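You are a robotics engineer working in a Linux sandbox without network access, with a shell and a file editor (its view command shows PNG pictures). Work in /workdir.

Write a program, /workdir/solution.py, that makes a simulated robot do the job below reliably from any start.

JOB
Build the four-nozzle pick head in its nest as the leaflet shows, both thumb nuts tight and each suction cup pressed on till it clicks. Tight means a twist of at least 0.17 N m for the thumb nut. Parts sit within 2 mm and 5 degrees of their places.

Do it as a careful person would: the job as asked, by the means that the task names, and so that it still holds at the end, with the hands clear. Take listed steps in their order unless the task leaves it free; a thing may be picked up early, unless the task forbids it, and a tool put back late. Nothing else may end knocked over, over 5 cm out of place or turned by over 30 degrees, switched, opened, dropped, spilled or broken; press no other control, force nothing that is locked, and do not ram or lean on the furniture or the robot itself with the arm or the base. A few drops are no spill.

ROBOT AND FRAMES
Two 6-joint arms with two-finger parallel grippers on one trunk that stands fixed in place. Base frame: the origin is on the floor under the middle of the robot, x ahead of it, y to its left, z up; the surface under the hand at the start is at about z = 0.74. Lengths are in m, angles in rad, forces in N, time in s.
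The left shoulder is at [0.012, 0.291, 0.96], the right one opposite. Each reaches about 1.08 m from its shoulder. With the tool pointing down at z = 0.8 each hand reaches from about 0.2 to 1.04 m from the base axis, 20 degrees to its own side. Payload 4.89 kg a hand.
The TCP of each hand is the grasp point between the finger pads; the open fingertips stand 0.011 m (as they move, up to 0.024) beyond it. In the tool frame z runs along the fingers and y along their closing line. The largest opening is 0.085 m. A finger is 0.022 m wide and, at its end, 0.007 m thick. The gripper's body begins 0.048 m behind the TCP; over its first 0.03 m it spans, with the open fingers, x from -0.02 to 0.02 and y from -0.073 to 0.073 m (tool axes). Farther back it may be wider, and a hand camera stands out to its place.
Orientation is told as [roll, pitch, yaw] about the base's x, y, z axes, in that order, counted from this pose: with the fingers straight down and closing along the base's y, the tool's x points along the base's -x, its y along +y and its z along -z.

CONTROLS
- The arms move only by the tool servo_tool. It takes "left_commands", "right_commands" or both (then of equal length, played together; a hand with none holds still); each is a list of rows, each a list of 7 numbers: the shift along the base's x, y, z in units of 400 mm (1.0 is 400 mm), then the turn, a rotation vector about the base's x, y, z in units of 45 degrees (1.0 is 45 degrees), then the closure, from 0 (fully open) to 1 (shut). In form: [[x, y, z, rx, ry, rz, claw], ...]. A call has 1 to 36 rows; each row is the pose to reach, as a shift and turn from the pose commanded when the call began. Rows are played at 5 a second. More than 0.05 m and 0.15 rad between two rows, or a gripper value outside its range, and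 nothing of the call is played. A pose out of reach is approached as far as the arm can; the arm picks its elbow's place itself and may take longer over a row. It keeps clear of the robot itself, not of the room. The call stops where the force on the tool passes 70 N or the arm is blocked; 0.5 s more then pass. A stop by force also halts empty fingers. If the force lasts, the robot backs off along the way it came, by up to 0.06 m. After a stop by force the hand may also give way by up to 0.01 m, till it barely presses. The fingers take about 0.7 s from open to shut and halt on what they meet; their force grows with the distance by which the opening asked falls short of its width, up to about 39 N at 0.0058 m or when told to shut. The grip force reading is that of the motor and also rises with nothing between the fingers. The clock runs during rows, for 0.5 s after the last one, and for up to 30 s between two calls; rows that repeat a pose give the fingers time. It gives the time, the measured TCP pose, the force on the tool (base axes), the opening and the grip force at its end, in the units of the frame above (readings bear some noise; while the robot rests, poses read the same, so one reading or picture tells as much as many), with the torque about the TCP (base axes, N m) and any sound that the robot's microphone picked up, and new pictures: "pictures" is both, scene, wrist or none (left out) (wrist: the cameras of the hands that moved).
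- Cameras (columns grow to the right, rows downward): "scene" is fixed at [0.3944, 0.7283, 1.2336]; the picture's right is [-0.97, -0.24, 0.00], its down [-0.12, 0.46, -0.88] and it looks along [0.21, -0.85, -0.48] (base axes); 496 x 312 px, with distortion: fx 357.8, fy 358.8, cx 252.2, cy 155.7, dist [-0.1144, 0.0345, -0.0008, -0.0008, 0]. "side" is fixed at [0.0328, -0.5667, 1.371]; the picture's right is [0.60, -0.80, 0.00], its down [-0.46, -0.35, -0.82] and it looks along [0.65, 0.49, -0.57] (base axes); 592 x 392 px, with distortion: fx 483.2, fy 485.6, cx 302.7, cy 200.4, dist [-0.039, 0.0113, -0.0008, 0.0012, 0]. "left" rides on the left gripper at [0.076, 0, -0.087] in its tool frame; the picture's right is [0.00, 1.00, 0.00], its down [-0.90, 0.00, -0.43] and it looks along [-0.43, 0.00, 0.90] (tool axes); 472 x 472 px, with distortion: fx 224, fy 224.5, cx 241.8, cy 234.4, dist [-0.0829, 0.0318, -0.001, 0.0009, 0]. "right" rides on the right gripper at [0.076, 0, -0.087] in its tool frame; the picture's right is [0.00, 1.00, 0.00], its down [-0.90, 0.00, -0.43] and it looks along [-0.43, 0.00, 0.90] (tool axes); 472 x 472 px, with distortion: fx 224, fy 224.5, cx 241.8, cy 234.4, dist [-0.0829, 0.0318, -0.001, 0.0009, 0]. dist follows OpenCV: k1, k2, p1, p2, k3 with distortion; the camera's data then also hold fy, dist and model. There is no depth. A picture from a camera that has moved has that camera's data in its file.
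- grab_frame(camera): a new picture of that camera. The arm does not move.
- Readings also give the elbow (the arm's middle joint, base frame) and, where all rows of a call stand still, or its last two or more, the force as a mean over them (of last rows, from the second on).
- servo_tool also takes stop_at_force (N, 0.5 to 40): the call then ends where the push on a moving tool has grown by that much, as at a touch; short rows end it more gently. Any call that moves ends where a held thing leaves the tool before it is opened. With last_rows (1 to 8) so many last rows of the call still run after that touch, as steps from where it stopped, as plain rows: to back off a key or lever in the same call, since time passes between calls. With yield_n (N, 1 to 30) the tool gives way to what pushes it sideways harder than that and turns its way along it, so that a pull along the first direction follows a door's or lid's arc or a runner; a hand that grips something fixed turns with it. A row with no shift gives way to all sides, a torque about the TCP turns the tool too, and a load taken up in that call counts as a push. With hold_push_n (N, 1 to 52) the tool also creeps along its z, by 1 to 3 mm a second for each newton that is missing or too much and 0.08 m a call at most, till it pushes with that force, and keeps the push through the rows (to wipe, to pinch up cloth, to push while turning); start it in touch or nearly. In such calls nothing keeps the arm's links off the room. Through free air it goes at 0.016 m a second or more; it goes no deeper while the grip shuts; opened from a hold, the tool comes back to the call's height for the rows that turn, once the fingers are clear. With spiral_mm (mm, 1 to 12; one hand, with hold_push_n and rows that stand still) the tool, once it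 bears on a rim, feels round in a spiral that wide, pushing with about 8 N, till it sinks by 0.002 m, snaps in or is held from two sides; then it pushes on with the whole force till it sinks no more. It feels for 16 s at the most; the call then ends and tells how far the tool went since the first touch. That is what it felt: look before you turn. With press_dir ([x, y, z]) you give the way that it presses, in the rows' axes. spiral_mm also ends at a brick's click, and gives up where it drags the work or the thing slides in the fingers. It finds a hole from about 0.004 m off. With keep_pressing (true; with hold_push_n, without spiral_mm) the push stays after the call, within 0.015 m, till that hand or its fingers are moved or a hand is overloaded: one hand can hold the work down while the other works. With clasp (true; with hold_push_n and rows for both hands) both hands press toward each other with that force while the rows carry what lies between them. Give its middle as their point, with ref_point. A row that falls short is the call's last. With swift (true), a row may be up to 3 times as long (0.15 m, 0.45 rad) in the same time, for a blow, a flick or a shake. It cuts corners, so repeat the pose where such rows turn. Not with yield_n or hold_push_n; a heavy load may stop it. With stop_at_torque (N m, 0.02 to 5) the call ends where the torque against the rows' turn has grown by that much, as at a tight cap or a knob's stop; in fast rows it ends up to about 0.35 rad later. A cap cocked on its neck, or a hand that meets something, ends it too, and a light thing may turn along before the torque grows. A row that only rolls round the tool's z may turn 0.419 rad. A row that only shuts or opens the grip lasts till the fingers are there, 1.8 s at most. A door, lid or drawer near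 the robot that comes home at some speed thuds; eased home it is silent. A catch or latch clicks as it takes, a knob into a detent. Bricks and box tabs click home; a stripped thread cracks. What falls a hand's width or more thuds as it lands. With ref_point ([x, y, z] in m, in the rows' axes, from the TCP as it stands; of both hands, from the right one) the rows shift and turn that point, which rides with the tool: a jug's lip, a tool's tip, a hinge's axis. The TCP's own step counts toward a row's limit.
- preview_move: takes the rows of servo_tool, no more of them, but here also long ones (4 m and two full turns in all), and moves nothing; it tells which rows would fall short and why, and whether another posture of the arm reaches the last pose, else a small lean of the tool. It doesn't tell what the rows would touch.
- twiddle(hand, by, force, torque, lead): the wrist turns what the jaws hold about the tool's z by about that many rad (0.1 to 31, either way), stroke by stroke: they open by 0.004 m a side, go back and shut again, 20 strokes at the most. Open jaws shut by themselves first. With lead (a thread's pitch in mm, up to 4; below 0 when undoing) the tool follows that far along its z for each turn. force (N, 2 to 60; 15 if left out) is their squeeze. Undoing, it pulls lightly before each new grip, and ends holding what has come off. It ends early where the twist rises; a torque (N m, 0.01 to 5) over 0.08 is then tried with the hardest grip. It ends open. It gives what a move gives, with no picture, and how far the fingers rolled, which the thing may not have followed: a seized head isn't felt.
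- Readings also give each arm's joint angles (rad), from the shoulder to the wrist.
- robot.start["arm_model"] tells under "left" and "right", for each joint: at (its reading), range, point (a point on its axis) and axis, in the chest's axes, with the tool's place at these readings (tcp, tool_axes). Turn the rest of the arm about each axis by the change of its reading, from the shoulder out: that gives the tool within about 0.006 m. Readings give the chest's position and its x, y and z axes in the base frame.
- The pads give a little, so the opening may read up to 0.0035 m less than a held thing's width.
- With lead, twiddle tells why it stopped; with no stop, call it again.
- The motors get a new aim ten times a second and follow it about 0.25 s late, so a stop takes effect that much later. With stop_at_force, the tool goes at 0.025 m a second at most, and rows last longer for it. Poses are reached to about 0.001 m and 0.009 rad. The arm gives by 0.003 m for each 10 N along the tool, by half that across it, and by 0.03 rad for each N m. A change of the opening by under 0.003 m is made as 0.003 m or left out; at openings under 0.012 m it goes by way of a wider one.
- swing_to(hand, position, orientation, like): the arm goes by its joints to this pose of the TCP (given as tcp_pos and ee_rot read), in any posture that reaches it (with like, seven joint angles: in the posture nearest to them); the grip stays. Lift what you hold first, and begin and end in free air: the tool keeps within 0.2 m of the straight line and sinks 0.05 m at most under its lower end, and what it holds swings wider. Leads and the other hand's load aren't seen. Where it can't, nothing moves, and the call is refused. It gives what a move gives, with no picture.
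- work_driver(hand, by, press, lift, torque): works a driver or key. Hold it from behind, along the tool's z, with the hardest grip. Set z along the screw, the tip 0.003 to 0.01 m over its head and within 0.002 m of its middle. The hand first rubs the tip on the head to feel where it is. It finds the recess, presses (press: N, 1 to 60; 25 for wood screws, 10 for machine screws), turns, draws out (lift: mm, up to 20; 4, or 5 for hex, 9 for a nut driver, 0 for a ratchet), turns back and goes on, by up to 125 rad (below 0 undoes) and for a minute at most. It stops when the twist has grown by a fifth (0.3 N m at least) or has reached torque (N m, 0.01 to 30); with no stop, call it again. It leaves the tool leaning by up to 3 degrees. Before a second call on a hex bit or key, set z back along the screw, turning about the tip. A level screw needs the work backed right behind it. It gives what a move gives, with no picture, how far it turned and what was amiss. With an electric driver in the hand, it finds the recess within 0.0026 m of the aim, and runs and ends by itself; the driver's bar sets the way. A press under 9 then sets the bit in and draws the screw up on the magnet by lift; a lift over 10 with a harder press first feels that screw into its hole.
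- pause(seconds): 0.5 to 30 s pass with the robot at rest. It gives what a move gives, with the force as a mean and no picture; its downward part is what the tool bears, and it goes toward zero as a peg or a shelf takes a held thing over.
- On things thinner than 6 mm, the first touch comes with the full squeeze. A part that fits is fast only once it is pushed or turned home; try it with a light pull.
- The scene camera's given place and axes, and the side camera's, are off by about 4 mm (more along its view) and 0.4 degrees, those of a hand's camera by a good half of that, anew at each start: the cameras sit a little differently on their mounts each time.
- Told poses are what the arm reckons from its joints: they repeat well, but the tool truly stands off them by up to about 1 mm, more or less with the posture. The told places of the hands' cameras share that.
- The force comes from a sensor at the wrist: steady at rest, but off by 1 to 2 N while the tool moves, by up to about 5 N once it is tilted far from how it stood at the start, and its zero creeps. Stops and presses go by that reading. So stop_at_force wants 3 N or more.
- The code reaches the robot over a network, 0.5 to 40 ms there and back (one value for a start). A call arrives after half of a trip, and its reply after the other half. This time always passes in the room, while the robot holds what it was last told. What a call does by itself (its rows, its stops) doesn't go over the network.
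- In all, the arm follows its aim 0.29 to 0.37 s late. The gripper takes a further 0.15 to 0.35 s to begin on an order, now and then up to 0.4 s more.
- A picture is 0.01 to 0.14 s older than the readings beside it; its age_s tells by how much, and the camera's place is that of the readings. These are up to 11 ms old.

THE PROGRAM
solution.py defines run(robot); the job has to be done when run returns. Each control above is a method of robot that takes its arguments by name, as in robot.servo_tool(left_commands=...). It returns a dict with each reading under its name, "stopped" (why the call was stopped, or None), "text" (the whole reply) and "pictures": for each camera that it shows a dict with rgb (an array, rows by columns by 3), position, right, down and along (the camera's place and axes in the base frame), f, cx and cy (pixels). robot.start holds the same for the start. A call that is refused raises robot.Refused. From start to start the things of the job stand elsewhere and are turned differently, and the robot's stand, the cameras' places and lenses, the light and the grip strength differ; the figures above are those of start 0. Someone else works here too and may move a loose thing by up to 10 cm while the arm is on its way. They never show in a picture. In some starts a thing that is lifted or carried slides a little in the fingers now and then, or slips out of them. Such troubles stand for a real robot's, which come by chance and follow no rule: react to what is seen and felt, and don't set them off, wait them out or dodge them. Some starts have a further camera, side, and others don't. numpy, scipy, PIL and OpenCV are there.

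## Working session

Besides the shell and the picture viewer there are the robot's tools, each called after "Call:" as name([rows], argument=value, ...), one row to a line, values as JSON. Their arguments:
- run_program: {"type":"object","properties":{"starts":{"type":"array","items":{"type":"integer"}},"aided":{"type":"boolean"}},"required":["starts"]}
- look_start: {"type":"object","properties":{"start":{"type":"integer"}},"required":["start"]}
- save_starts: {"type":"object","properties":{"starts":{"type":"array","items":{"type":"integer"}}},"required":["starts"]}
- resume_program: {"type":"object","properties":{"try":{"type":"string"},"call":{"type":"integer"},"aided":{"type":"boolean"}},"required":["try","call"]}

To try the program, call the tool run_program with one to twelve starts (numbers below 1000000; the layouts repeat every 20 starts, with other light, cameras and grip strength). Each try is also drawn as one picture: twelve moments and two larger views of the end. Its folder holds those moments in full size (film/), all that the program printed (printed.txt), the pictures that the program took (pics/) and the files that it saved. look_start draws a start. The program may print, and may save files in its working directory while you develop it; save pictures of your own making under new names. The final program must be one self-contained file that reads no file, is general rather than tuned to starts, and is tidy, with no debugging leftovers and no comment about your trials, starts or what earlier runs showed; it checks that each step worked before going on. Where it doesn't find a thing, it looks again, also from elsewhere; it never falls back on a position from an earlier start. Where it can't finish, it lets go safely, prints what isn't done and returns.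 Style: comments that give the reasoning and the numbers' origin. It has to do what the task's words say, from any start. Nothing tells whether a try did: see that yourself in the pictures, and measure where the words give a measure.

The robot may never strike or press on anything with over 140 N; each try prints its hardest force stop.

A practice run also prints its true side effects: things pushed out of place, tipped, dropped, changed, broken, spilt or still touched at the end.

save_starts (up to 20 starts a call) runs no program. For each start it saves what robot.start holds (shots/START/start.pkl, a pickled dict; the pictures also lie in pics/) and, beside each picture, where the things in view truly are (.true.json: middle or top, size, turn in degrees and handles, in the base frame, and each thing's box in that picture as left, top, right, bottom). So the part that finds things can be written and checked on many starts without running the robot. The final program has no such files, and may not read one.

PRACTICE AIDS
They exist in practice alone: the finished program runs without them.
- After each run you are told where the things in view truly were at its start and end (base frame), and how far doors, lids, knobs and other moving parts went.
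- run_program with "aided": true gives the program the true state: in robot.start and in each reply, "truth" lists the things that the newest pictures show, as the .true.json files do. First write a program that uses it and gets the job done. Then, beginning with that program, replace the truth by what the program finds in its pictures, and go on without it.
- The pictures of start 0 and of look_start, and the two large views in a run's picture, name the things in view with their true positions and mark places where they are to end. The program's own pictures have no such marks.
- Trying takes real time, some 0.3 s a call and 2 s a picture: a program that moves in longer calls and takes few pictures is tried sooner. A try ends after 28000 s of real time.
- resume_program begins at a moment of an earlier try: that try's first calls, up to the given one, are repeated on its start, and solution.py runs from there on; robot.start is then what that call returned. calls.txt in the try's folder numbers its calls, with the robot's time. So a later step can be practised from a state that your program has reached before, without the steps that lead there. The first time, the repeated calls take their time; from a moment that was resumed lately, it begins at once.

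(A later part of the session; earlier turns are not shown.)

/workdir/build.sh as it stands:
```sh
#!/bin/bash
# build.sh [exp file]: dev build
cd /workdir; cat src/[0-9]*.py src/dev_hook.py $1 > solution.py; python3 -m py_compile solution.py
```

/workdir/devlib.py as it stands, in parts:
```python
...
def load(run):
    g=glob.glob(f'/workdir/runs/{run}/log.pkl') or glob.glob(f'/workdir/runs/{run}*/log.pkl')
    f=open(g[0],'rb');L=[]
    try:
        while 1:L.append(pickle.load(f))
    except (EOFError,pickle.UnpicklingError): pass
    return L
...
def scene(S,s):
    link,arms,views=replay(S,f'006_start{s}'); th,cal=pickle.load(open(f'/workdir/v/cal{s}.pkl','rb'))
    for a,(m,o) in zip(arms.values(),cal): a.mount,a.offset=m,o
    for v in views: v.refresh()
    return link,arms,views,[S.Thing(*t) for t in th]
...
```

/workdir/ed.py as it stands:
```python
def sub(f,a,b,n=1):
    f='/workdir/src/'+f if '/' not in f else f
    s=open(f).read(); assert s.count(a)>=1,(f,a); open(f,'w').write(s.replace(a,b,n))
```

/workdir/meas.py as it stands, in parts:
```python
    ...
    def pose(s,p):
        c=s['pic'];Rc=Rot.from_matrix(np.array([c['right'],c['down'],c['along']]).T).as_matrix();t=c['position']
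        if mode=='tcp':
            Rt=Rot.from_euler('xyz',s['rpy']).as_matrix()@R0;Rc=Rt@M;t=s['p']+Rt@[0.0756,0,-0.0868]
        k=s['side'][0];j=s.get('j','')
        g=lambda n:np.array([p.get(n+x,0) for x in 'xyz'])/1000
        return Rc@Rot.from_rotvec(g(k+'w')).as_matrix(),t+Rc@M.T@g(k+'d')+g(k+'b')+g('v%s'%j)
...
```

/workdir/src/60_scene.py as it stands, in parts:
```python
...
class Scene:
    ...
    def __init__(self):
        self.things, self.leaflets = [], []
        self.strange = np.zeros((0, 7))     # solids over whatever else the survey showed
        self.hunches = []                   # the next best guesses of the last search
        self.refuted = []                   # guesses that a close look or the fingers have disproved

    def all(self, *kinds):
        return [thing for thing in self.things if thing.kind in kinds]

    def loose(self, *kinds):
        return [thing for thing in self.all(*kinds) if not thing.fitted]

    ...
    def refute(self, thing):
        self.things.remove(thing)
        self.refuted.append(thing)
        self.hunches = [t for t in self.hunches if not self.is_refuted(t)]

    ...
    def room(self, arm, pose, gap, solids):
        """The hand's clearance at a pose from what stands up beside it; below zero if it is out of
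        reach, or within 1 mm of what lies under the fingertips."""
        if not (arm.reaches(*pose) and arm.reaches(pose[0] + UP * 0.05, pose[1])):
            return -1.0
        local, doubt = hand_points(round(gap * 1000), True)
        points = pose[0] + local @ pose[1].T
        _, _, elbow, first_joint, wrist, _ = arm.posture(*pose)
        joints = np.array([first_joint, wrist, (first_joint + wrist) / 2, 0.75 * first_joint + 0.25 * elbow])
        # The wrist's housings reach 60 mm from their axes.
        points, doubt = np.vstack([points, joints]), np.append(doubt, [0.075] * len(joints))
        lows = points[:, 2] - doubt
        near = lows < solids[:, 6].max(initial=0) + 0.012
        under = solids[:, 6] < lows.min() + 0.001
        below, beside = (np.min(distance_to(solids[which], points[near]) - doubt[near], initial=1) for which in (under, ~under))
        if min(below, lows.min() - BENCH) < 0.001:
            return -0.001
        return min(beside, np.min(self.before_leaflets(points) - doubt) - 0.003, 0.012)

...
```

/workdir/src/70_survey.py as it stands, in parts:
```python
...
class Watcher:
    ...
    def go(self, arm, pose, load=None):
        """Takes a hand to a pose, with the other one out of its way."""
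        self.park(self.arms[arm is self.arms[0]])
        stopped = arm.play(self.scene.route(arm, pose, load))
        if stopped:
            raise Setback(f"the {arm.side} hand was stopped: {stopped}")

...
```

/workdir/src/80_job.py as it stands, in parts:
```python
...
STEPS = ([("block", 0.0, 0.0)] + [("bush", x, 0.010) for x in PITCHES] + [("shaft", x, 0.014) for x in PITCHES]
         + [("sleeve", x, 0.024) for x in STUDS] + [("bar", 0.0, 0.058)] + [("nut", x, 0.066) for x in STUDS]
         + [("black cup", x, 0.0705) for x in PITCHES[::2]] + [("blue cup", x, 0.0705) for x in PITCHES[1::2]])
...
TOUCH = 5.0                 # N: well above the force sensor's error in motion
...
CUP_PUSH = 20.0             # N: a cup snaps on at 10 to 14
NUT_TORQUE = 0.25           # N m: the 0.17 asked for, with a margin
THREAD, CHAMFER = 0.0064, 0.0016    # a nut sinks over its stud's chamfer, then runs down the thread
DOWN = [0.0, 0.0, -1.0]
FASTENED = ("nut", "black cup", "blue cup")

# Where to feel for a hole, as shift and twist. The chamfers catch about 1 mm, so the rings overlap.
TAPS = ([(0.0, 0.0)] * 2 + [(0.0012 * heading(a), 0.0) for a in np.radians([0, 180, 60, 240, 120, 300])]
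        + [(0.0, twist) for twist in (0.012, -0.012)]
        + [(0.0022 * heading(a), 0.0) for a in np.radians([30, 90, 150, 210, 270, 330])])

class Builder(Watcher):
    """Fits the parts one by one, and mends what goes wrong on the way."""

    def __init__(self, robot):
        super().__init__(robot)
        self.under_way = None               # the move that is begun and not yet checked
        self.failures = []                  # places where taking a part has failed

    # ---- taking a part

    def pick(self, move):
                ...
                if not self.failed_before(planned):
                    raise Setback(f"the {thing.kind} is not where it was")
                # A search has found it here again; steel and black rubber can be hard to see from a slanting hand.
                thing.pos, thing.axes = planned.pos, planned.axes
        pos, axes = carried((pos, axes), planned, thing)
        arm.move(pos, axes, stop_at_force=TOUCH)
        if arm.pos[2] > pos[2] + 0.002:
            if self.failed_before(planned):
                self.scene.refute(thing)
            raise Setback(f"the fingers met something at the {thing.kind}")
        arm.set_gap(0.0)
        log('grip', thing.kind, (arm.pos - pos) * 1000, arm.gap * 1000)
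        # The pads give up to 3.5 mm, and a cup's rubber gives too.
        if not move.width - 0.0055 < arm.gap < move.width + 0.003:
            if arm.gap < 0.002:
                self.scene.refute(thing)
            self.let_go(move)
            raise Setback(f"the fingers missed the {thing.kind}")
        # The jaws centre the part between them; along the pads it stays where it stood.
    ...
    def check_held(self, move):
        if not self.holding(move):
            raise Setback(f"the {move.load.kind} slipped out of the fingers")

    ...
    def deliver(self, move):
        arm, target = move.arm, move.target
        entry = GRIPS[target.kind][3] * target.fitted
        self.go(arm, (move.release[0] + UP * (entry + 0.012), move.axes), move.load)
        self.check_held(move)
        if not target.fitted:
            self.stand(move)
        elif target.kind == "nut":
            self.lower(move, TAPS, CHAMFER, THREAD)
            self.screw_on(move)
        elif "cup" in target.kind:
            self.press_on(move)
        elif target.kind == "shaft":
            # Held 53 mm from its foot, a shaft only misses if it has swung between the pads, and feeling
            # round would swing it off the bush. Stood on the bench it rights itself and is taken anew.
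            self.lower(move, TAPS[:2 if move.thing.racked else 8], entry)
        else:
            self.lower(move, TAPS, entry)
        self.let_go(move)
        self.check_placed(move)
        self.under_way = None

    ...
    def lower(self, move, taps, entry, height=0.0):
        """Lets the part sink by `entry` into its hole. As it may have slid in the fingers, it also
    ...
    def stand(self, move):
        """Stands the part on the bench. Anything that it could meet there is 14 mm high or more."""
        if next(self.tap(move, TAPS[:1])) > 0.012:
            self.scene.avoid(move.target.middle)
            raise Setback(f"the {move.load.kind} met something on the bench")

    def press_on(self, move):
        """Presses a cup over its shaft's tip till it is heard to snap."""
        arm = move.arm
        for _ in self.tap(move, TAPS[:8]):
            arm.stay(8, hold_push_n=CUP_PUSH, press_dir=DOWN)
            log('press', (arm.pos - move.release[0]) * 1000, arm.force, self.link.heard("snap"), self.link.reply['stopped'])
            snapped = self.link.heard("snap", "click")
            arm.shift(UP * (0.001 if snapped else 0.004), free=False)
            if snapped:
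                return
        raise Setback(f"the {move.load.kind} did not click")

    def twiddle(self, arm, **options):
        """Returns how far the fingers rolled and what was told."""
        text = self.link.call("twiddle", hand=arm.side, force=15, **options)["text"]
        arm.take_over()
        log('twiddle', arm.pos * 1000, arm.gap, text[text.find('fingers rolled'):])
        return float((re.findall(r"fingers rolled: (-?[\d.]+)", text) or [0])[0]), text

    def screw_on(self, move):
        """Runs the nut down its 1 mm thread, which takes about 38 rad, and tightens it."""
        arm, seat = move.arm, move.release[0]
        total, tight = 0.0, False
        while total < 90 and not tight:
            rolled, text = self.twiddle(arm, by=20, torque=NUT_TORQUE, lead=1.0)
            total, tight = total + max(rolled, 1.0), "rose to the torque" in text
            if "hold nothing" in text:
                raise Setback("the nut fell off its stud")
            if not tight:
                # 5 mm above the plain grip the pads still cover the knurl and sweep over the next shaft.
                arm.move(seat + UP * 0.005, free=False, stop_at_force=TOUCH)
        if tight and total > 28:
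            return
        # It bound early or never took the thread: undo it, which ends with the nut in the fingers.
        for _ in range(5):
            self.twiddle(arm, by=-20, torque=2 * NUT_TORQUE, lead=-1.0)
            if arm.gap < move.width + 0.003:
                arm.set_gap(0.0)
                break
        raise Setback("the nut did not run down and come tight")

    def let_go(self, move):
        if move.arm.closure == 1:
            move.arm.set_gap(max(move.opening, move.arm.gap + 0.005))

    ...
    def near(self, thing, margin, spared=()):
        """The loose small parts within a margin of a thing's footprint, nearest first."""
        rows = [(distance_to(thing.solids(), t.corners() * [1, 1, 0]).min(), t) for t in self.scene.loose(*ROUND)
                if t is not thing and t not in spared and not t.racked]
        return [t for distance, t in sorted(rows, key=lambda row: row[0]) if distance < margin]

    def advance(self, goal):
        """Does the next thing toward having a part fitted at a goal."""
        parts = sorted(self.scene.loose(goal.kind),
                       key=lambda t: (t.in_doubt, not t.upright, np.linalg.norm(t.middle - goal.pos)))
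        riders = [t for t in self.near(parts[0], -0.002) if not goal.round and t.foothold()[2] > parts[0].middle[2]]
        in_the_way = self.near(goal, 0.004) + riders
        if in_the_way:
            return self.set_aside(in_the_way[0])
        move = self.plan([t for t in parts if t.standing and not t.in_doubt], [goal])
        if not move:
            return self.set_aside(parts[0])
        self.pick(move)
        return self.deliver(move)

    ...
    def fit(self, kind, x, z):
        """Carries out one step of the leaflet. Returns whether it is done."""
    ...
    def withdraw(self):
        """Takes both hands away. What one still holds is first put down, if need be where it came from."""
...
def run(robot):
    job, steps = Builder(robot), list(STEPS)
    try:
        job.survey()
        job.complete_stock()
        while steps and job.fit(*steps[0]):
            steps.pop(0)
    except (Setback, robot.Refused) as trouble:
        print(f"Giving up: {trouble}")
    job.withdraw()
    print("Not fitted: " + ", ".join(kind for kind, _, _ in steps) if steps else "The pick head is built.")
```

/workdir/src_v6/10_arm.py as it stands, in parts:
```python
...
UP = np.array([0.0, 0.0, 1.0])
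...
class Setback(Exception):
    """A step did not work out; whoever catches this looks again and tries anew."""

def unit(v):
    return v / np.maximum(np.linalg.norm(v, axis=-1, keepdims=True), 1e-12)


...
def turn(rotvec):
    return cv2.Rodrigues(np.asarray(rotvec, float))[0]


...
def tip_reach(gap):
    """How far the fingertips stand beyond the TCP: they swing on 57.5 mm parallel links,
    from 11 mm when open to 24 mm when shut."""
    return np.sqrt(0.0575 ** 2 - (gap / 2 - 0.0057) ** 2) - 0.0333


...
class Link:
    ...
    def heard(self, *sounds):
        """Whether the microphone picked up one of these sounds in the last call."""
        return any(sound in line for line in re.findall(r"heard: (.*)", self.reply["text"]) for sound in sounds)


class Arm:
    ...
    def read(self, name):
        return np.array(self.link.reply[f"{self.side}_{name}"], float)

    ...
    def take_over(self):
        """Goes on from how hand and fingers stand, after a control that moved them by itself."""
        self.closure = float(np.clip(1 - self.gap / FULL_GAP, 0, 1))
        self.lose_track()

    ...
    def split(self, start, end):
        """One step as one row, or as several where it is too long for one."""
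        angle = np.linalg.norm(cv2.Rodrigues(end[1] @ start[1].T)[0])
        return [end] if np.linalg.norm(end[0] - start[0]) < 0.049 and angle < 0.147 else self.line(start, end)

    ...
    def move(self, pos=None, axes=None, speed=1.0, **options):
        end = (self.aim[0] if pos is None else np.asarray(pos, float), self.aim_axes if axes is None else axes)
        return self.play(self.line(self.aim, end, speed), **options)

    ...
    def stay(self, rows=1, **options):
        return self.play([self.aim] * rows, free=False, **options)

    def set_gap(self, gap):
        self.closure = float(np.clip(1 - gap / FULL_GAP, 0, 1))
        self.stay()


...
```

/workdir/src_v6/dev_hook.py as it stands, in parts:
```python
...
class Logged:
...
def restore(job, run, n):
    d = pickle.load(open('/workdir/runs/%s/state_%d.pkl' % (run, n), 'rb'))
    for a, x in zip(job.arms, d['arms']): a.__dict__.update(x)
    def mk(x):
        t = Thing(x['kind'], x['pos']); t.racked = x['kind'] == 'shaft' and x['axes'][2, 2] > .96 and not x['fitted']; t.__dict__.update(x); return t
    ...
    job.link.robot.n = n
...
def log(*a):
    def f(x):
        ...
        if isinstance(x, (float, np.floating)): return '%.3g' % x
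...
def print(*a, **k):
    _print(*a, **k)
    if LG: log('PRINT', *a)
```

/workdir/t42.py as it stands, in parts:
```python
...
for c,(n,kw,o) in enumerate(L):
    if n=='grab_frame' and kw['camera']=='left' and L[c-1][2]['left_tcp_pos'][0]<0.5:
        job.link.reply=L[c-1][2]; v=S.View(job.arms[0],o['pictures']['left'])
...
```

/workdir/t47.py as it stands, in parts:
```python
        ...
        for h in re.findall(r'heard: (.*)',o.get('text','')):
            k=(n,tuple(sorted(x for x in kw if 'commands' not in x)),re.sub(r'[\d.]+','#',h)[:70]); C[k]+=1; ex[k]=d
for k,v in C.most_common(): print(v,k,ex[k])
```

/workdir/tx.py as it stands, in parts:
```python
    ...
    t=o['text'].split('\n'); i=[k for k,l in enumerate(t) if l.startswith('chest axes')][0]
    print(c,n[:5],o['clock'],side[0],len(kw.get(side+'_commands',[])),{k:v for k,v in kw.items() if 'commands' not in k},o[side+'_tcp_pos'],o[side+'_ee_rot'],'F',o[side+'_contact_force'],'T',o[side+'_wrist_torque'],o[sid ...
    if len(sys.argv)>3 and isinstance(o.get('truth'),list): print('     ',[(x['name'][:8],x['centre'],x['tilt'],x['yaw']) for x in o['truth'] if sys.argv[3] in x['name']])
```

```bash
cd /workdir && grep -c " press .*False" runs/0[12]*/dev.txt | grep -v ":0"; python3 - <<'E'
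from devlib import *
L=load('024_start3038')
for c in (297,298,300,316,336,375):
    n,kw,o=L[c]; k=[x for x in kw if 'commands' in x][0]; s=k.split('_')[0]
    print(c,n,len(kw[k]),np.round(np.array(kw[k][-1][:3])*400,1),o['stopped'],o[s+'_tcp_pos'],o[s+'_ee_rot'],o[s+'_contact_force'],o[s+'_joint angles'],o[s+'_elbow'])
    print(o['text'][:400].replace('\n',' / '))
E
```

```text
runs/013_start0/dev.txt:4
runs/013_start1/dev.txt:4
runs/013_start9/dev.txt:4
runs/019_start1110/dev.txt:1
runs/019_start1116/dev.txt:11
runs/020_start107/dev.txt:6
runs/020_start2010/dev.txt:64
297 servo_tool 20 [ -81.3  678.1 -163. ] None [0.2781, 0.1176, 0.8168] [0.0, -0.686, -0.03] [0.3, -1.2, -0.7] [1.204, 0.581, 0.0, 2.026, 2.871, 2.211, 1.145] [0.1369, -0.1999, 1.315]
clock: 535.1 / left_tcp_pos: [0.3597, 0.5602, 0.9804] / left_ee_rot: [0.003, 0.0, 0.004] / left_contact_force: [0.2, 0.0, 0.7] / left_wrist_torque: [0.0, 0.0, 0.02] / left_finger_gap: 0.0175 / left_gripper_force: 0.0 / left_joint angles: [-0.852, -0.407, 0.0, 2.311, 1.906, 1.573, -0.848] / left_elbow: [-0.045, 0.2891, 1.3502] / right_tcp_pos: [0.2781, 0.1176, 0.8168] / right_ee_rot: [0.0, -0.686, -0.03] / right_contact
298 servo_tool 6 [ -9.1  76.6 -23.5] None [0.271, 0.1832, 0.7993] [0.002, -0.754, -0.035] [0.5, -1.7, -0.5] [1.274, 0.723, 0.0, 1.833, 2.798, 2.293, 1.216] [0.1351, -0.1487, 1.2789]
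clock: 536.3 / left_tcp_pos: [0.3596, 0.5602, 0.9804] / left_ee_rot: [0.003, 0.0, 0.004] / left_contact_force: [0.0, -0.1, 0.7] / left_wrist_torque: [0.01, -0.03, 0.03] / left_finger_gap: 0.0175 / left_gripper_force: 0.0 / left_joint angles: [-0.853, -0.407, 0.0, 2.311, 1.906, 1.573, -0.848] / left_elbow: [-0.045, 0.2891, 1.3502] / right_tcp_pos: [0.271, 0.1832, 0.7993] / right_ee_rot: [0.002, -0.754, -0.035] / right_c
300 servo_tool 1 [ -1.3  11.3 -31.6] None [0.2711, 0.183, 0.7995] [0.005, -0.754, -0.035] [0.6, -1.5, -0.7] [1.274, 0.723, 0.0, 1.834, 2.801, 2.292, 1.215] [0.1351, -0.1487, 1.2789]
clock: 537.3 / left_tcp_pos: [0.3597, 0.5602, 0.9804] / left_ee_rot: [0.003, 0.0, 0.004] / left_contact_force: [-0.2, -0.1, 0.7] / left_wrist_torque: [0.01, -0.05, 0.01] / left_finger_gap: 0.0175 / left_gripper_force: 0.0 / left_joint angles: [-0.853, -0.407, 0.0, 2.311, 1.906, 1.573, -0.848] / left_elbow: [-0.045, 0.2891, 1.3502] / right_tcp_pos: [0.2711, 0.183, 0.7995] / right_ee_rot: [0.005, -0.754, -0.035] / right_
316 servo_tool 1 [ -1.6  11.3 -32.6] None [0.2713, 0.1829, 0.8003] [-0.009, -0.757, -0.018] [0.1, -1.7, -0.5] [1.274, 0.723, 0.0, 1.834, 2.8, 2.295, 1.203] [0.1349, -0.1489, 1.2792]
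clock: 564.3 / left_tcp_pos: [0.3595, 0.5597, 0.9801] / left_ee_rot: [0.0, 0.004, -0.005] / left_contact_force: [0.0, 0.3, 0.8] / left_wrist_torque: [-0.05, -0.02, 0.02] / left_finger_gap: 0.0175 / left_gripper_force: 0.0 / left_joint angles: [-0.852, -0.405, 0.0, 2.309, 1.902, 1.573, -0.857] / left_elbow: [-0.0449, 0.289, 1.3508] / right_tcp_pos: [0.2713, 0.1829, 0.8003] / right_ee_rot: [-0.009, -0.757, -0.018] / righ
336 servo_tool 2 [ -2.1  20.8 -34.7] None [0.272, 0.1733, 0.8008] [0.002, -0.765, -0.043] [0.6, -1.3, -0.7] [1.272, 0.712, 0.0, 1.859, 2.812, 2.306, 1.222] [0.1352, -0.1519, 1.282]
clock: 601.9 / left_tcp_pos: [0.3594, 0.56, 0.9801] / left_ee_rot: [0.002, 0.0, 0.0] / left_contact_force: [-0.5, 0.1, 0.5] / left_wrist_torque: [-0.02, -0.07, 0.01] / left_finger_gap: 0.0175 / left_gripper_force: 0.1 / left_joint angles: [-0.853, -0.408, 0.0, 2.311, 1.906, 1.573, -0.853] / left_elbow: [-0.0451, 0.2882, 1.35] / right_tcp_pos: [0.272, 0.1733, 0.8008] / right_ee_rot: [0.002, -0.765, -0.043] / right_conta
375 servo_tool 1 [  0.   -0.2 -25.4] None [0.3079, 0.1621, 0.7666] [-0.007, -0.785, 0.072] [0.6, -1.3, -0.6] [1.203, 0.801, 0.0, 1.909, 3.107, 2.269, 0.988] [0.163, -0.1329, 1.2559]
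clock: 665.6 / left_tcp_pos: [0.3601, 0.56, 0.9799] / left_ee_rot: [0.0, -0.002, 0.002] / left_contact_force: [0.3, -0.1, 0.4] / left_wrist_torque: [0.0, 0.0, 0.01] / left_finger_gap: 0.0179 / left_gripper_force: 0.0 / left_joint angles: [-0.853, -0.407, 0.0, 2.311, 1.906, 1.569, -0.852] / left_elbow: [-0.0449, 0.2889, 1.3501] / right_tcp_pos: [0.3079, 0.1621, 0.7666] / right_ee_rot: [-0.007, -0.785, 0.072] / right_con
```

```bash
cd /workdir && for r in 020_start107 019_start1110 019_start1116; do echo == $r; grep -B4 -A3 " press .*False" runs/$r/dev.txt | cut -c1-150 | head -48; done
```

```text
== 020_start107
#228 18s ==== STEP 15 black cup 228
#233 18s hover black cup right [-0.203 -0.225 0] 0.969
#235 18s grip black cup [0.182 0.098 0.082] 16.3
#237 18s tap 0 [0.231 0.189 9.7] [0 0.3 1.7] stopped in row 1 (right hand): touch
#238 18s press [0.631 0.389 9.2] [-3.3 0.2 19] False None
#240 18s tap 0 [0.031 0.389 9.6] [-0.3 0.2 3] stopped in row 4 (right hand): touch
#241 18s press [-0.369 0.389 8.9] [-2.5 -0.4 21] False None
#243 18s tap 0 [0.831 -0.011 9.4] [-1.2 1.3 2] stopped in row 4 (right hand): touch
#244 18s press [1.331 0.089 8.9] [-2.6 0 21] False None
#246 18s tap 0 [-0.469 -1.011 9.5] [0.2 0.5 2.3] stopped in row 4 (right hand): touch
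#247 18s press [-0.369 -0.011 8.7] [-2.1 -1 18.7] False None
#249 18s tap 0 [-0.869 -0.111 6] [-1.7 0.5 -0.2] stopped in row 4 (right hand): touch
#250 18s press [-0.669 0.389 4.5] [-4.8 -1.4 18.4] False None
#252 18s tap 0 [-0.669 -0.511 5] [-2.4 1.1 1.2] stopped in row 4 (right hand): touch
#253 18s press [-0.269 -0.411 4.6] [-5.7 0.8 19.6] False None
#255 18s tap 0 [-1.169 0.389 4.6] [-1.9 -0.2 1.2] stopped in row 4 (right hand): touch
#256 18s press [-0.769 0.589 1] [-4.8 -2.1 14.3] True None
#259 18s ==== STEP 16 blue cup 259
== 019_start1110
#337 28s placed black cup [0.413 0.024 0.74] 0.985
#340 29s hover black cup right [-0.528 -0.287 0] 0.956
#342 29s grip black cup [-0.294 -0.312 0.686] 16.3
#344 29s tap [0.572 -0.239 9.9] [0.5 -0.1 0.3] stopped in row 1 (right hand): touch
#345 29s press [1.072 0.161 8.9] [1.5 0.4 19.8] False None
#347 29s tap [-1.128 0.061 6.7] [2.3 1 -0.7] stopped in row 4 (right hand): touch
#348 29s press [1.772 0.161 0] [4.3 0.5 17.7] True None
#351 29s ==== STEP 16 blue cup 351
== 019_start1116
#288 33s ==== STEP 14 black cup 288
#291 33s hover black cup right [0.158 -0.577 0] 0.982
#293 33s grip black cup [0.173 0.031 0.726] 16
#295 33s tap [0.662 -0.031 13.2] [-0.1 -0.5 1] stopped in row 1 (right hand): touch
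#296 33s press [1.562 0.469 12.4] [-0.5 0.4 20] False None
#298 33s tap [-0.538 0.169 12.8] [1 0.5 2] stopped in row 4 (right hand): touch
#299 33s press [-0.338 0.169 12.4] [-0.3 -0.2 20.6] False None
#301 33s tap [0.462 -0.231 13] [-0.1 -0.5 2] stopped in row 4 (right hand): touch
#302 33s press [1.362 -0.031 12.5] [-0.9 0.4 20.2] False None
#304 33s tap [-1.338 -0.431 13.1] [1.1 0.6 1.4] stopped in row 4 (right hand): touch
#305 33s press [-1.838 -0.531 12.2] [-1.1 -0.6 18.5] False None
#307 33s tap [-1.038 0.469 12.9] [-1.7 -0.5 1.3] stopped in row 4 (right hand): touch
#308 33s press [0.062 2.869 10.5] [-4.3 3.4 19.1] False None
#310 33s tap [-1.138 -0.931 11.4] [-0.4 1.5 2.4] stopped in row 4 (right hand): touch
#311 33s press [-0.338 -1.631 11.3] [-4 1.7 19.4] False None
#313 33s tap [-0.338 -0.731 11.3] [-0.9 0.2 1.7] stopped in row 4 (right hand): touch
#314 33s press [-1.838 0.169 6.2] [-5 0.1 15.9] False None
#316 33s tap [0.762 -0.131 7] [-2.1 1 1] stopped in row 4 (right hand): touch
#317 33s press [0.762 -0.131 6.2] [-4.8 1.3 19.6] False None
#318 33s PRINT the black cup did not click; trying again
#320 34s tap [0.715 -1.242 2.1] [0.2 -0.4 0.9] stopped in row 1 (right hand): touch
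#323 34s placed black cup [0.555 -0.107 0.74] 0.989
--
#332 34s PRINT sabotage; trying again
#345 35s hover black cup right [-0.148 0.4 0] 0.986
#347 35s grip black cup [0.319 -0.028 0.426] 16.5
#349 35s tap [0.362 0.128 10] [-0.2 -0.6 1.6] stopped in row 1 (right hand): touch
#350 35s press [0.462 0.128 9.2] [-2 -0.9 19.1] False None
#352 35s tap [0.062 0.428 9.4] [-0.7 -0.5 2.1] stopped in row 4 (right hand): touch
#353 35s press [-1.438 0.128 4.4] [-5.6 -1.1 17.6] False None
#355 35s tap [0.662 0.128 5.1] [-2.8 -0.7 1] stopped in row 4 (right hand): touch
#356 35s press [2.162 0.128 4.9] [-5.4 -1 19.6] False None
#358 35s tap [-1.938 0.028 3.7] [-0.7 -0.5 -0.6] stopped in row 4 (right hand): touch
#359 35s press [-1.438 0.328 0.1] [-3.8 -0.6 18.6] True None
#362 35s ==== STEP 15 black cup 362
```

```bash
cd /workdir && python3 - <<'E'
from ed import sub
sub('60_scene.py','''        self.refuted = []                   # guesses that a close look or the fingers have disproved
''','''        self.refuted = []                   # guesses that a close look or the fingers have disproved
        self.snags = []                     # arm and pose of the grips that the hand could not get to
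''')
sub('60_scene.py','''            return -1.0
        local, doubt''','''            return -1.0
        for snagged, pos, axes in self.snags:       # within 10 mm and 22 degrees it would fail again
            if snagged is arm and np.linalg.norm(pose[0] - pos) < 0.01 and np.sum(pose[1] * axes) > 2.85:
                return -1.0
        local, doubt''')
sub('80_job.py','''                self.scene.refute(thing)
            raise Setback(f"the fingers met something at the {thing.kind}")''','''                self.scene.refute(thing)
                self.scene.snags.append((arm, pos, axes))
            raise Setback(f"the fingers did not get down to the {thing.kind}")''')
sub('80_job.py','''        self.failures = []                  # places where taking a part has failed
''','''        self.failures = []                  # places where taking a part has failed
        self.turned = 0.0                   # how far the last nut has been turned on its stud
''')
sub('80_job.py','''class Builder(Watcher):''','''def on_stud(nut, goal):
    """Whether a loose nut stands on the stud that it is meant for. It may be on the thread, and a
    pull would then lift the whole head, so it is screwed on from there."""
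    return nut.kind == goal.kind == "nut" and goal.fitted and nut.upright and np.linalg.norm((nut.pos - goal.pos)[:2]) < 0.003


class Builder(Watcher):''')
sub('80_job.py','''        self.go(arm, (move.release[0] + UP * (entry + 0.012), move.axes), move.load)
        self.check_held(move)
        if not target.fitted:
            self.stand(move)
        elif target.kind == "nut":
            self.lower(move, TAPS, CHAMFER, THREAD)
            self.screw_on(move)
''','''        if not on_stud(move.thing, target):
            self.go(arm, (move.release[0] + UP * (entry + 0.012), move.axes), move.load)
            self.check_held(move)
        if not target.fitted:
            self.stand(move)
        elif target.kind == "nut":
            if not on_stud(move.thing, target):
                self.lower(move, TAPS, CHAMFER, THREAD)
                self.turned = 0.0
            self.screw_on(move)
''')
sub('80_job.py','''            arm.stay(8, hold_push_n=CUP_PUSH, press_dir=DOWN)
''','''            if not self.link.heard(*SNAP):
                arm.stay(8, hold_push_n=CUP_PUSH, press_dir=DOWN)
''')
sub('80_job.py','''self.link.heard("snap", "click")''','''self.link.heard(*SNAP)''')
sub('80_job.py','''DOWN = [0.0, 0.0, -1.0]
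''','''DOWN = [0.0, 0.0, -1.0]
SNAP = ("snap", "click")
''')
sub('80_job.py','''        """Runs the nut down its 1 mm thread, which takes about 38 rad, and tightens it."""
        arm, seat = move.arm, move.release[0]
        total, tight = 0.0, False
        while total < 90 and not tight:
            rolled, text = self.twiddle(arm, by=20, torque=NUT_TORQUE, lead=1.0)
            total, tight = total + max(rolled, 1.0), "rose to the torque" in text
            if "hold nothing" in text:
                raise Setback("the nut fell off its stud")
''','''        """Runs the nut down its 1 mm thread, which takes about 38 rad, and tightens it. After the first
        turn the hand takes it at a known height, however it lay in the fingers."""
        arm, seat, tight = move.arm, move.release[0], False
        while self.turned < 90 and not tight:
            rolled, text = self.twiddle(arm, by=20 if self.turned else 7, torque=NUT_TORQUE, lead=1.0)
            self.turned, tight = self.turned + max(rolled, 1.0), "rose to the torque" in text
            if arm.gap < move.width / 2:
                raise Setback("the fingers lost the nut")
''')
sub('80_job.py','''        if tight and total > 28:''','''        if tight and self.turned > 28:''')
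sub('80_job.py','''        in_the_way = self.near(goal, 0.004) + riders''','''        in_the_way = [t for t in self.near(goal, 0.004) if not on_stud(t, goal)] + riders''')
E
ls runs/024_start2023/state_*; sed -n '/def screw_on/,/def let_go/p' src/80_job.py; grep -n "twiddle" runs/024_start2023/calls.txt | head
```

```text
runs/024_start2023/state_104.pkl
runs/024_start2023/state_133.pkl
runs/024_start2023/state_171.pkl
runs/024_start2023/state_183.pkl
runs/024_start2023/state_195.pkl
runs/024_start2023/state_226.pkl
runs/024_start2023/state_240.pkl
runs/024_start2023/state_298.pkl
runs/024_start2023/state_319.pkl
runs/024_start2023/state_334.pkl
runs/024_start2023/state_49.pkl
runs/024_start2023/state_63.pkl
runs/024_start2023/state_73.pkl
runs/024_start2023/state_83.pkl
    def screw_on(self, move):
        """Runs the nut down its 1 mm thread, which takes about 38 rad, and tightens it. After the first
        turn the hand takes it at a known height, however it lay in the fingers."""
        arm, seat, tight = move.arm, move.release[0], False
        while self.turned < 90 and not tight:
            rolled, text = self.twiddle(arm, by=20 if self.turned else 7, torque=NUT_TORQUE, lead=1.0)
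            self.turned, tight = self.turned + max(rolled, 1.0), "rose to the torque" in text
            if arm.gap < move.width / 2:
                raise Setback("the fingers lost the nut")
            if not tight:
                # 5 mm above the plain grip the pads still cover the knurl and sweep over the next shaft.
                arm.move(seat + UP * 0.005, free=False, stop_at_force=TOUCH)
        if tight and self.turned > 28:
            return
        # It bound early or never took the thread: undo it, which ends with the nut in the fingers.
        for _ in range(5):
            self.twiddle(arm, by=-20, torque=2 * NUT_TORQUE, lead=-1.0)
            if arm.gap < move.width + 0.003:
                arm.set_gap(0.0)
                break
        raise Setback("the nut did not run down and come tight")

    def let_go(self, move):
329:329 585.6 s twiddle
331:331 650.1 s twiddle
333:333 687.2 s twiddle
354:354 786.5 s twiddle
356:356 789.6 s twiddle
```

```bash
cd /workdir && python3 - <<'E'
from ed import sub
sub('80_job.py','''            rolled, text = self.twiddle(arm, by=20 if self.turned else 7''','''            if self.turned:
                # 5 mm above the plain grip the pads still cover the knurl and sweep over the next shaft.
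                self.let_go(move)
                arm.move(seat + UP * 0.005, free=False, stop_at_force=TOUCH)
            rolled, text = self.twiddle(arm, by=20 if self.turned else 7''')
sub('80_job.py','''            if not tight:
                # 5 mm above the plain grip the pads still cover the knurl and sweep over the next shaft.
                arm.move(seat + UP * 0.005, free=False, stop_at_force=TOUCH)
''','')
E
cat > exp11.py <<'E'
def run(robot):
    job = Builder(Logged(robot)); restore(job, '024_start2023', 334)
    for a in job.arms: a.take_over()
    job.scene.things.remove(job.scene.loose('nut')[0]); job.turned = 14.3
    print(job.fit(*STEPS[13]), job.turned)
    job.turned = 1.0
    nut = job.scene.all('nut')[-1]; nut.fitted = False
    print('undo path', job.fit(*STEPS[13]), job.turned)
    job.withdraw()
E
./build.sh exp11.py
```

```text
(no output)
```

Call:
resume_program(try="024_start2023", call=356)

```text
start 2023: the program ran to its end; ended at 1500 s after 241 calls; force stops 0; side effects: none; picture: runs/025_start2023/film.png
truly, at the start (base frame, m): manifold block middle [0.74, 0.018, 0.777], turned -82.0 degrees; guide bush middle [0.549, 0.372, 0.753], turned -23.0 degrees; nozzle shaft middle [0.521, 0.206, 0.777], turned -95.0 degrees; guide bush middle [0.684, 0.111, 0.753], turned -71.0 degrees; nozzle shaft middle [0.518, 0.164, 0.777], turned -95.0 degrees; guide bush middle [0.464, 0.038, 0.748], turned 167.0 degrees; nozzle shaft middle [0.515, 0.122, 0.777], turned -95.0 degrees; guide bush middle [0.679, 0.365, 0.753], turned 149.0 degrees; nozzle shaft middle [0.511, 0.08, 0.777], turned -95.0 degrees; spacer sleeve middle [0.654, 0.058, 0.747], turned 93.0 degrees; spacer sleeve middle [0.567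, -0.191, 0.767], turned 148.0 degrees; keeper bar middle [0.418, -0.197, 0.744], turned 78.0 degrees; suction cup middle [0.407, -0.246, 0.759], turned -92.0 degrees; suction cup middle [0.391, -0.338, 0.751], turned -147.0 degrees; suction cup middle [0.657, -0.379, 0.751], turned -165.0 degrees; suction cup middle [0.575, -0.12, 0.761], turned 24.0 degrees
truly, at the end (base frame, m): manifold block middle [0.552, -0.012, 0.771], turned -100.0 degrees; guide bush middle [0.562, -0.028, 0.772], turned -123.0 degrees; nozzle shaft middle [0.535, -0.049, 0.763], turned -96.0 degrees; guide bush middle [0.572, 0.023, 0.778], turned -103.0 degrees; nozzle shaft middle [0.544, 0.002, 0.769], turned -96.0 degrees; guide bush middle [0.558, -0.053, 0.769], turned 56.0 degrees; nozzle shaft middle [0.539, -0.023, 0.766], turned -96.0 degrees; guide bush middle [0.567, -0.002, 0.775], turned 61.0 degrees; nozzle shaft middle [0.549, 0.028, 0.772], turned -97.0 degrees; spacer sleeve middle [0.534, -0.086, 0.761], turned -100.0 degrees; spacer sleeve middle [0.561, 0.063, 0.779], turned 63.0 degrees; keeper bar middle [0.527, -0.007, 0.765], turned 80.0 degrees; suction cup middle [0.49, -0.096, 0.752], turned -78.0 degrees; suction cup middle [0.391, -0.338, 0.751], turned -147.0 degrees; suction cup middle [0.657, -0.379, 0.751], turned -165.0 degrees; suction cup middle [0.575, -0.12, 0.761], turned 24.0 degrees
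True 39.153999999999996
the right hand was stopped: stopped in row 9 (right hand): the held thing left the tool; the commanded pose is now the measured one; trying again
the fingers did not get down to the nut; trying again
the fingers did not get down to the nut; trying again
the fingers did not get down to the nut; trying again
the nut is not where it was; trying again
there was no room to take the nut; trying again
the fingers did not get down to the blue cup; trying again
the fingers did not get down to the blue cup; trying again
there was no room to take the nut; trying again
undo path False 1.0
```

```bash
cd /workdir && head -24 runs/025_start2023/dev.txt | cut -c1-250
```

```text
#340 2s seated nut [0.84 0.4 0.22]
#343 2s hover nut right [-0.808 0.797 0] 0.611
#345 2s grip nut [0.337 0.419 0.163] 24.8
#348 2s twiddle [605.2 -85.98 847.4] 0.0376 fingers rolled: 19.548 / strokes: 7
#350 3s twiddle [604.6 -85.98 848.1] 0.0376 fingers rolled: 5.306 / strokes: 5 / stopped: the twist at the wrist rose to the torque asked for
#351 3s PRINT True 39.2
#355 3s inspect nut [0.613 -0.082 0.826] [-0.834 -0.425 0.351] 0.6
#355 3s ASIDE nut [0.613 -0.082 0.826] [-0.834 -0.425 0.351] -> [0.46 -0.02 0.74] [0 -0 1]
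#358 4s hover nut right [0.033 -0.057 0] 0.366
#360 4s grip nut [-0.508 -0.055 0.15] 24.8
#361 4s PRINT the right hand was stopped: stopped in row 9 (right hand): the held thing left the tool; the commanded pose is now the measured one; trying again
#375 118s inspect nut [0.525 0.071 0.774] [0.986 -0.166 -0.01] 0.642
#375 118s ASIDE nut [0.525 0.071 0.774] [0.986 -0.166 -0.01] -> [0.439 -0.002 0.752] [0.866 -0.5 0]
#379 119s hover nut right [-0.022 -0.003 0] 0.367
#380 119s PRINT the fingers did not get down to the nut; trying again
#388 120s ASIDE nut [0.525 0.071 0.774] [0.987 -0.163 -0.01] -> [0.439 -0.002 0.752] [0.866 -0.5 0]
#391 120s hover nut right [-0.09 -0.082 0] 0.362
#392 120s PRINT the fingers did not get down to the nut; trying again
#404 130s inspect nut [0.514 -0.081 0.771] [-0.984 0.18 0.007] 0.707
#404 130s ASIDE nut [0.514 -0.081 0.771] [-0.984 0.18 0.007] -> [0.452 -0.021 0.752] [-0.984 0.18 0]
#407 131s hover nut right [-0.06 0.017 0] 0.787
#408 131s PRINT the fingers did not get down to the nut; trying again
#420 226s inspect nut [0.586 0.016 0.833] [0.924 -0.021 0.381] 0.36
#420 227s ASIDE nut [0.586 0.016 0.833] [0.924 -0.021 0.381] -> [0.46 -0.02 0.74] [0 -0 1]
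```

```bash
cd /workdir && python3 - <<'E'
from ed import sub
s=open('src/80_job.py').read()
a=s.index('def on_stud'); b=s.index('class Builder'); s=s[:a]+s[b:]
a=s.index('    def screw_on'); b=s.index('    def let_go')
s=s[:a]+'''    def screw_on(self, move):
        """Runs the nut down its 1 mm thread, which takes about 38 rad, and tightens it. After the first
        turn, and whenever the fingers slip off, the hand takes it anew at a known height."""
        arm, seat = move.arm, move.release[0]
        total, tight = 0.0, False
        while total < 90 and not tight:
            if total:
                # 5 mm above the plain grip the pads still cover the knurl and sweep over the next shaft.
                arm.set_gap(move.opening)
                arm.move(seat + UP * 0.005, free=False, stop_at_force=TOUCH)
            rolled, text = self.twiddle(arm, by=20 if total else 7, torque=NUT_TORQUE, lead=1.0)
            if total and not rolled and arm.gap < move.width / 2:
                raise Setback("the nut fell off its stud")
            total, tight = total + max(rolled, 1.0), "rose to the torque" in text
        if tight and total > 28:
            return
        # It bound early or never took the thread: undo it, which ends with the nut in the fingers.
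        for _ in range(6):
            self.twiddle(arm, by=-20, torque=2 * NUT_TORQUE, lead=-1.0)
            if arm.gap < move.width + 0.003:
                arm.set_gap(0.0)
                raise Setback("the nut did not run down and come tight")
        # Any pull on it would lift the whole head out of the nest.
        raise Stuck("the nut will neither tighten nor come off")

'''+s[b:]
open('src/80_job.py','w').write(s)
sub('80_job.py','''        self.turned = 0.0                   # how far the last nut has been turned on its stud
''','')
sub('80_job.py','''        if not on_stud(move.thing, target):
            self.go(arm, (move.release[0] + UP * (entry + 0.012), move.axes), move.load)
            self.check_held(move)
''','''        self.go(arm, (move.release[0] + UP * (entry + 0.012), move.axes), move.load)
        self.check_held(move)
''')
sub('80_job.py','''            if not on_stud(move.thing, target):
                self.lower(move, TAPS, CHAMFER, THREAD)
                self.turned = 0.0
''','''            self.lower(move, TAPS, CHAMFER, THREAD)
''')
sub('80_job.py','''[t for t in self.near(goal, 0.004) if not on_stud(t, goal)] + riders''','''self.near(goal, 0.004) + riders''')
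sub('80_job.py','''except (Setback, robot.Refused)''','''except (Setback, Stuck, robot.Refused)''')
sub('10_arm.py','''def unit(v):''','''class Stuck(Exception):
    """Trying anew would do harm."""


def unit(v):''')
E
cat > exp11.py <<'E'
def run(robot):
    job = Builder(Logged(robot)); restore(job, '024_start2023', 334)
    for a in job.arms: a.take_over()
    real, n = Builder.pick, [0]
    def pick(job, move):
        if n[0] < 3 and move.target.fitted:
            pos, axes = move.grip; th = np.radians((-2.61, 4, -5)[n[0]]); s = (0.00526, 0.006, 0.004)[n[0]]
            P = UP * (tip_reach(move.width) - .005); new = axes @ turn([0, th, 0.])
            move.grip = (pos + axes @ P - new @ P + UP * s, new); n[0] += 1; log('SLIDE')
        return real(job, move)
    Builder.pick = pick
    tw, k = Builder.twiddle, [0]
    def twiddle(job, arm, **o):
        r, t = tw(job, arm, **o)
        if o['by'] > 0 and n[0] < 3: r = min(r, 3.0)      # so that it seems to bind early
        return r, t
    Builder.twiddle = twiddle
    print(job.fit(*STEPS[13]))
    job.withdraw()
E
./build.sh exp11.py
```

```text
(no output)
```

Call:
resume_program(try="024_start2023", call=334)

```text
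start 2023: the program ran to its end; ended at 1720 s after 82 calls; force stops 0; side effects: none; picture: runs/026_start2023/film.png
truly, at the start (base frame, m): manifold block middle [0.74, 0.018, 0.777], turned -82.0 degrees; guide bush middle [0.549, 0.372, 0.753], turned -23.0 degrees; nozzle shaft middle [0.521, 0.206, 0.777], turned -95.0 degrees; guide bush middle [0.684, 0.111, 0.753], turned -71.0 degrees; nozzle shaft middle [0.518, 0.164, 0.777], turned -95.0 degrees; guide bush middle [0.464, 0.038, 0.748], turned 167.0 degrees; nozzle shaft middle [0.515, 0.122, 0.777], turned -95.0 degrees; guide bush middle [0.679, 0.365, 0.753], turned 149.0 degrees; nozzle shaft middle [0.511, 0.08, 0.777], turned -95.0 degrees; spacer sleeve middle [0.654, 0.058, 0.747], turned 93.0 degrees; spacer sleeve middle [0.567, -0.191, 0.767], turned 148.0 degrees; keeper bar middle [0.418, -0.197, 0.744], turned 78.0 degrees; suction cup middle [0.407, -0.246, 0.759], turned -92.0 degrees; suction cup middle [0.391, -0.338, 0.751], turned -147.0 degrees; suction cup middle [0.657, -0.379, 0.751], turned -165.0 degrees; suction cup middle [0.575, -0.12, 0.761], turned 24.0 degrees
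truly, at the end (base frame, m): manifold block middle [0.605, -0.01, 0.787], turned -90.0 degrees; guide bush middle [0.605, -0.023, 0.773], turned -20.0 degrees; nozzle shaft middle [0.604, -0.049, 0.797], turned -105.0 degrees; guide bush middle [0.605, 0.029, 0.773], turned -76.0 degrees; nozzle shaft middle [0.604, 0.003, 0.797], turned -99.0 degrees; guide bush middle [0.605, -0.049, 0.773], turned 160.0 degrees; nozzle shaft middle [0.604, -0.023, 0.797], turned -93.0 degrees; guide bush middle [0.605, 0.003, 0.773], turned 149.0 degrees; nozzle shaft middle [0.605, 0.029, 0.797], turned -96.0 degrees; spacer sleeve middle [0.605, -0.086, 0.791], turned -88.0 degrees; spacer sleeve middle [0.605, 0.066, 0.791], turned 147.0 degrees; keeper bar middle [0.605, -0.01, 0.812], turned 90.0 degrees; suction cup middle [0.505, -0.094, 0.751], turned -92.0 degrees; suction cup middle [0.391, -0.338, 0.751], turned -147.0 degrees; suction cup middle [0.657, -0.379, 0.751], turned -165.0 degrees; suction cup middle [0.575, -0.12, 0.761], turned 24.0 degrees
the nut did not run down and come tight; trying again
the nut did not run down and come tight; trying again
True
```

```bash
cd /workdir && cat runs/026_start2023/dev.txt | cut -c1-200
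```

```text
#334 2s SLIDE
#337 2s hover nut right [-0.055 0.187 0] 0.881
#339 2s grip nut [-0.143 0.565 -0.378] 24.8
#341 2s tap [-0.371 0.269 11.57] [-0.4 -0.7 1.6] stopped in row 1 (right hand): touch
#342 2s tap [-0.371 0.369 12.07] [-0.3 0.1 0.1] stopped in row 3 (right hand): touch
#343 2s tap [0.829 0.069 11.67] [-0.8 -0.2 1.2] stopped in row 4 (right hand): touch
#344 2s tap [-0.271 -0.231 11.67] [0.4 0 1.4] stopped in row 4 (right hand): touch
#345 2s tap [-0.071 0.769 11.47] [-0.4 -0.1 1] stopped in row 4 (right hand): touch
#346 2s tap [-0.171 -0.131 11.57] [0.6 -0.3 1.3] stopped in row 4 (right hand): touch
#347 2s tap [-0.571 0.669 11.37] [0.7 0.3 0.3] stopped in row 4 (right hand): touch
#348 2s tap [0.129 -0.831 11.67] [-0.7 0.6 0.3] stopped in row 4 (right hand): touch
#349 2s tap [0.229 -0.631 11.47] [-0.3 -0.4 1.3] stopped in row 4 (right hand): touch
#350 2s tap [-0.071 -0.031 11.57] [0.4 -0.3 1.3] stopped in row 4 (right hand): touch
#351 2s tap [2.329 1.269 12.47] [0.3 -0.5 0.7] stopped in row 4 (right hand): touch
#352 2s tap [-0.271 1.569 11.67] [0.3 -0.4 0.3] stopped in row 4 (right hand): touch
#353 2s twiddle [604.9 -86.28 854.3] 0.0376 fingers rolled: 6.999 / strokes: 4
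#356 2s twiddle [605.1 -85.68 845.5] 0.0376 fingers rolled: 18.85 / strokes: 7
#359 2s twiddle [604.4 -85.68 848.2] 0.0376 fingers rolled: 13.561 / strokes: 8
#362 2s twiddle [605.2 -85.98 848.2] 0.0376 fingers rolled: 0.14 / strokes: 2 / stopped: the twist at the wrist rose to the torque asked for
#363 2s twiddle [605.1 -86.88 852] 0.0376 fingers rolled: -16.057 / strokes: 6
#364 3s twiddle [604.2 -86.98 854.5] 0.0376 fingers rolled: -12.566 / strokes: 5
#365 3s twiddle [604 -87.38 861.5] 0.0248 fingers rolled: -12.566 / strokes: 5 / stopped: it has come off its thread and is still held
#366 3s PRINT the nut did not run down and come tight; trying again
#368 3s tap [-0.002 0.207 5.866] [-0.1 -0.4 0] stopped in row 1 (right hand): touch
#371 3s placed nut [0.475 -0.169 0.74] 0.843
#371 3s SLIDE
#374 3s hover nut right [0.132 -0 0] 0.812
#376 3s grip nut [0.14 -0.369 -0.891] 24.8
#378 3s tap [-0.171 -0.178 12.38] [-0.2 -0.2 1.3] stopped in row 1 (right hand): touch
#379 3s tap [-0.271 -0.178 12.88] [0.5 -0.5 -0.2] stopped in row 3 (right hand): touch
#380 3s tap [0.729 0.322 12.38] [0.5 -0.5 0.1] stopped in row 4 (right hand): touch
#381 3s tap [-0.171 0.022 12.08] [0.6 0.1 0.5] stopped in row 4 (right hand): touch
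#382 3s twiddle [605 -86.08 855] 0.0376 fingers rolled: 6.999 / strokes: 4
#385 3s twiddle [604.6 -86.98 845.5] 0.0376 fingers rolled: 18.85 / strokes: 7
#388 4s twiddle [604.3 -86.18 846.4] 0.0376 fingers rolled: 13.299 / strokes: 8 / stopped: the twist at the wrist rose to the torque asked for
#389 4s twiddle [606.1 -86.58 849.6] 0.0368 fingers rolled: -15.708 / strokes: 6
#390 4s twiddle [605.4 -86.58 852.3] 0.0376 fingers rolled: -12.566 / strokes: 5
#391 4s twiddle [603.8 -86.78 858.4] 0.0243 fingers rolled: -12.566 / strokes: 5 / stopped: it has come off its thread and is still held
#392 4s PRINT the nut did not run down and come tight; trying again
#394 4s tap [0.097 -0.14 3.878] [0.4 0 0.1] stopped in row 1 (right hand): touch
#397 4s placed nut [0.475 -0.171 0.74] 0.728
#397 4s SLIDE
#400 4s hover nut right [0.33 -0.1 0] 0.857
#402 5s grip nut [-0.416 0.1 -0.066] 24.3
#404 5s tap [-0.171 0.022 10.44] [-0.8 -0.1 0.4] stopped in row 1 (right hand): touch
#405 5s tap [-0.271 0.022 10.94] [0.1 -0.1 0.3] stopped in row 3 (right hand): touch
#406 5s tap [1.129 -0.178 10.54] [-1.7 0 1.1] stopped in row 4 (right hand): touch
#407 5s tap [-0.571 -0.278 10.04] [0.7 0.4 1.1] stopped in row 4 (right hand): touch
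#408 5s twiddle [605.2 -86.18 854.1] 0.0376 fingers rolled: 6.999 / strokes: 4
#411 5s twiddle [605.7 -86.38 845.1] 0.0376 fingers rolled: 18.85 / strokes: 7
#414 5s twiddle [604.8 -86.78 847.3] 0.0368 fingers rolled: 13.265 / strokes: 8 / stopped: the twist at the wrist rose to the torque asked for
#415 5s PRINT True
```

```bash
cd /workdir && ./build.sh main_dev.py && rm -rf src_v7 && cp -r src src_v7
```

```text
(no output)
```

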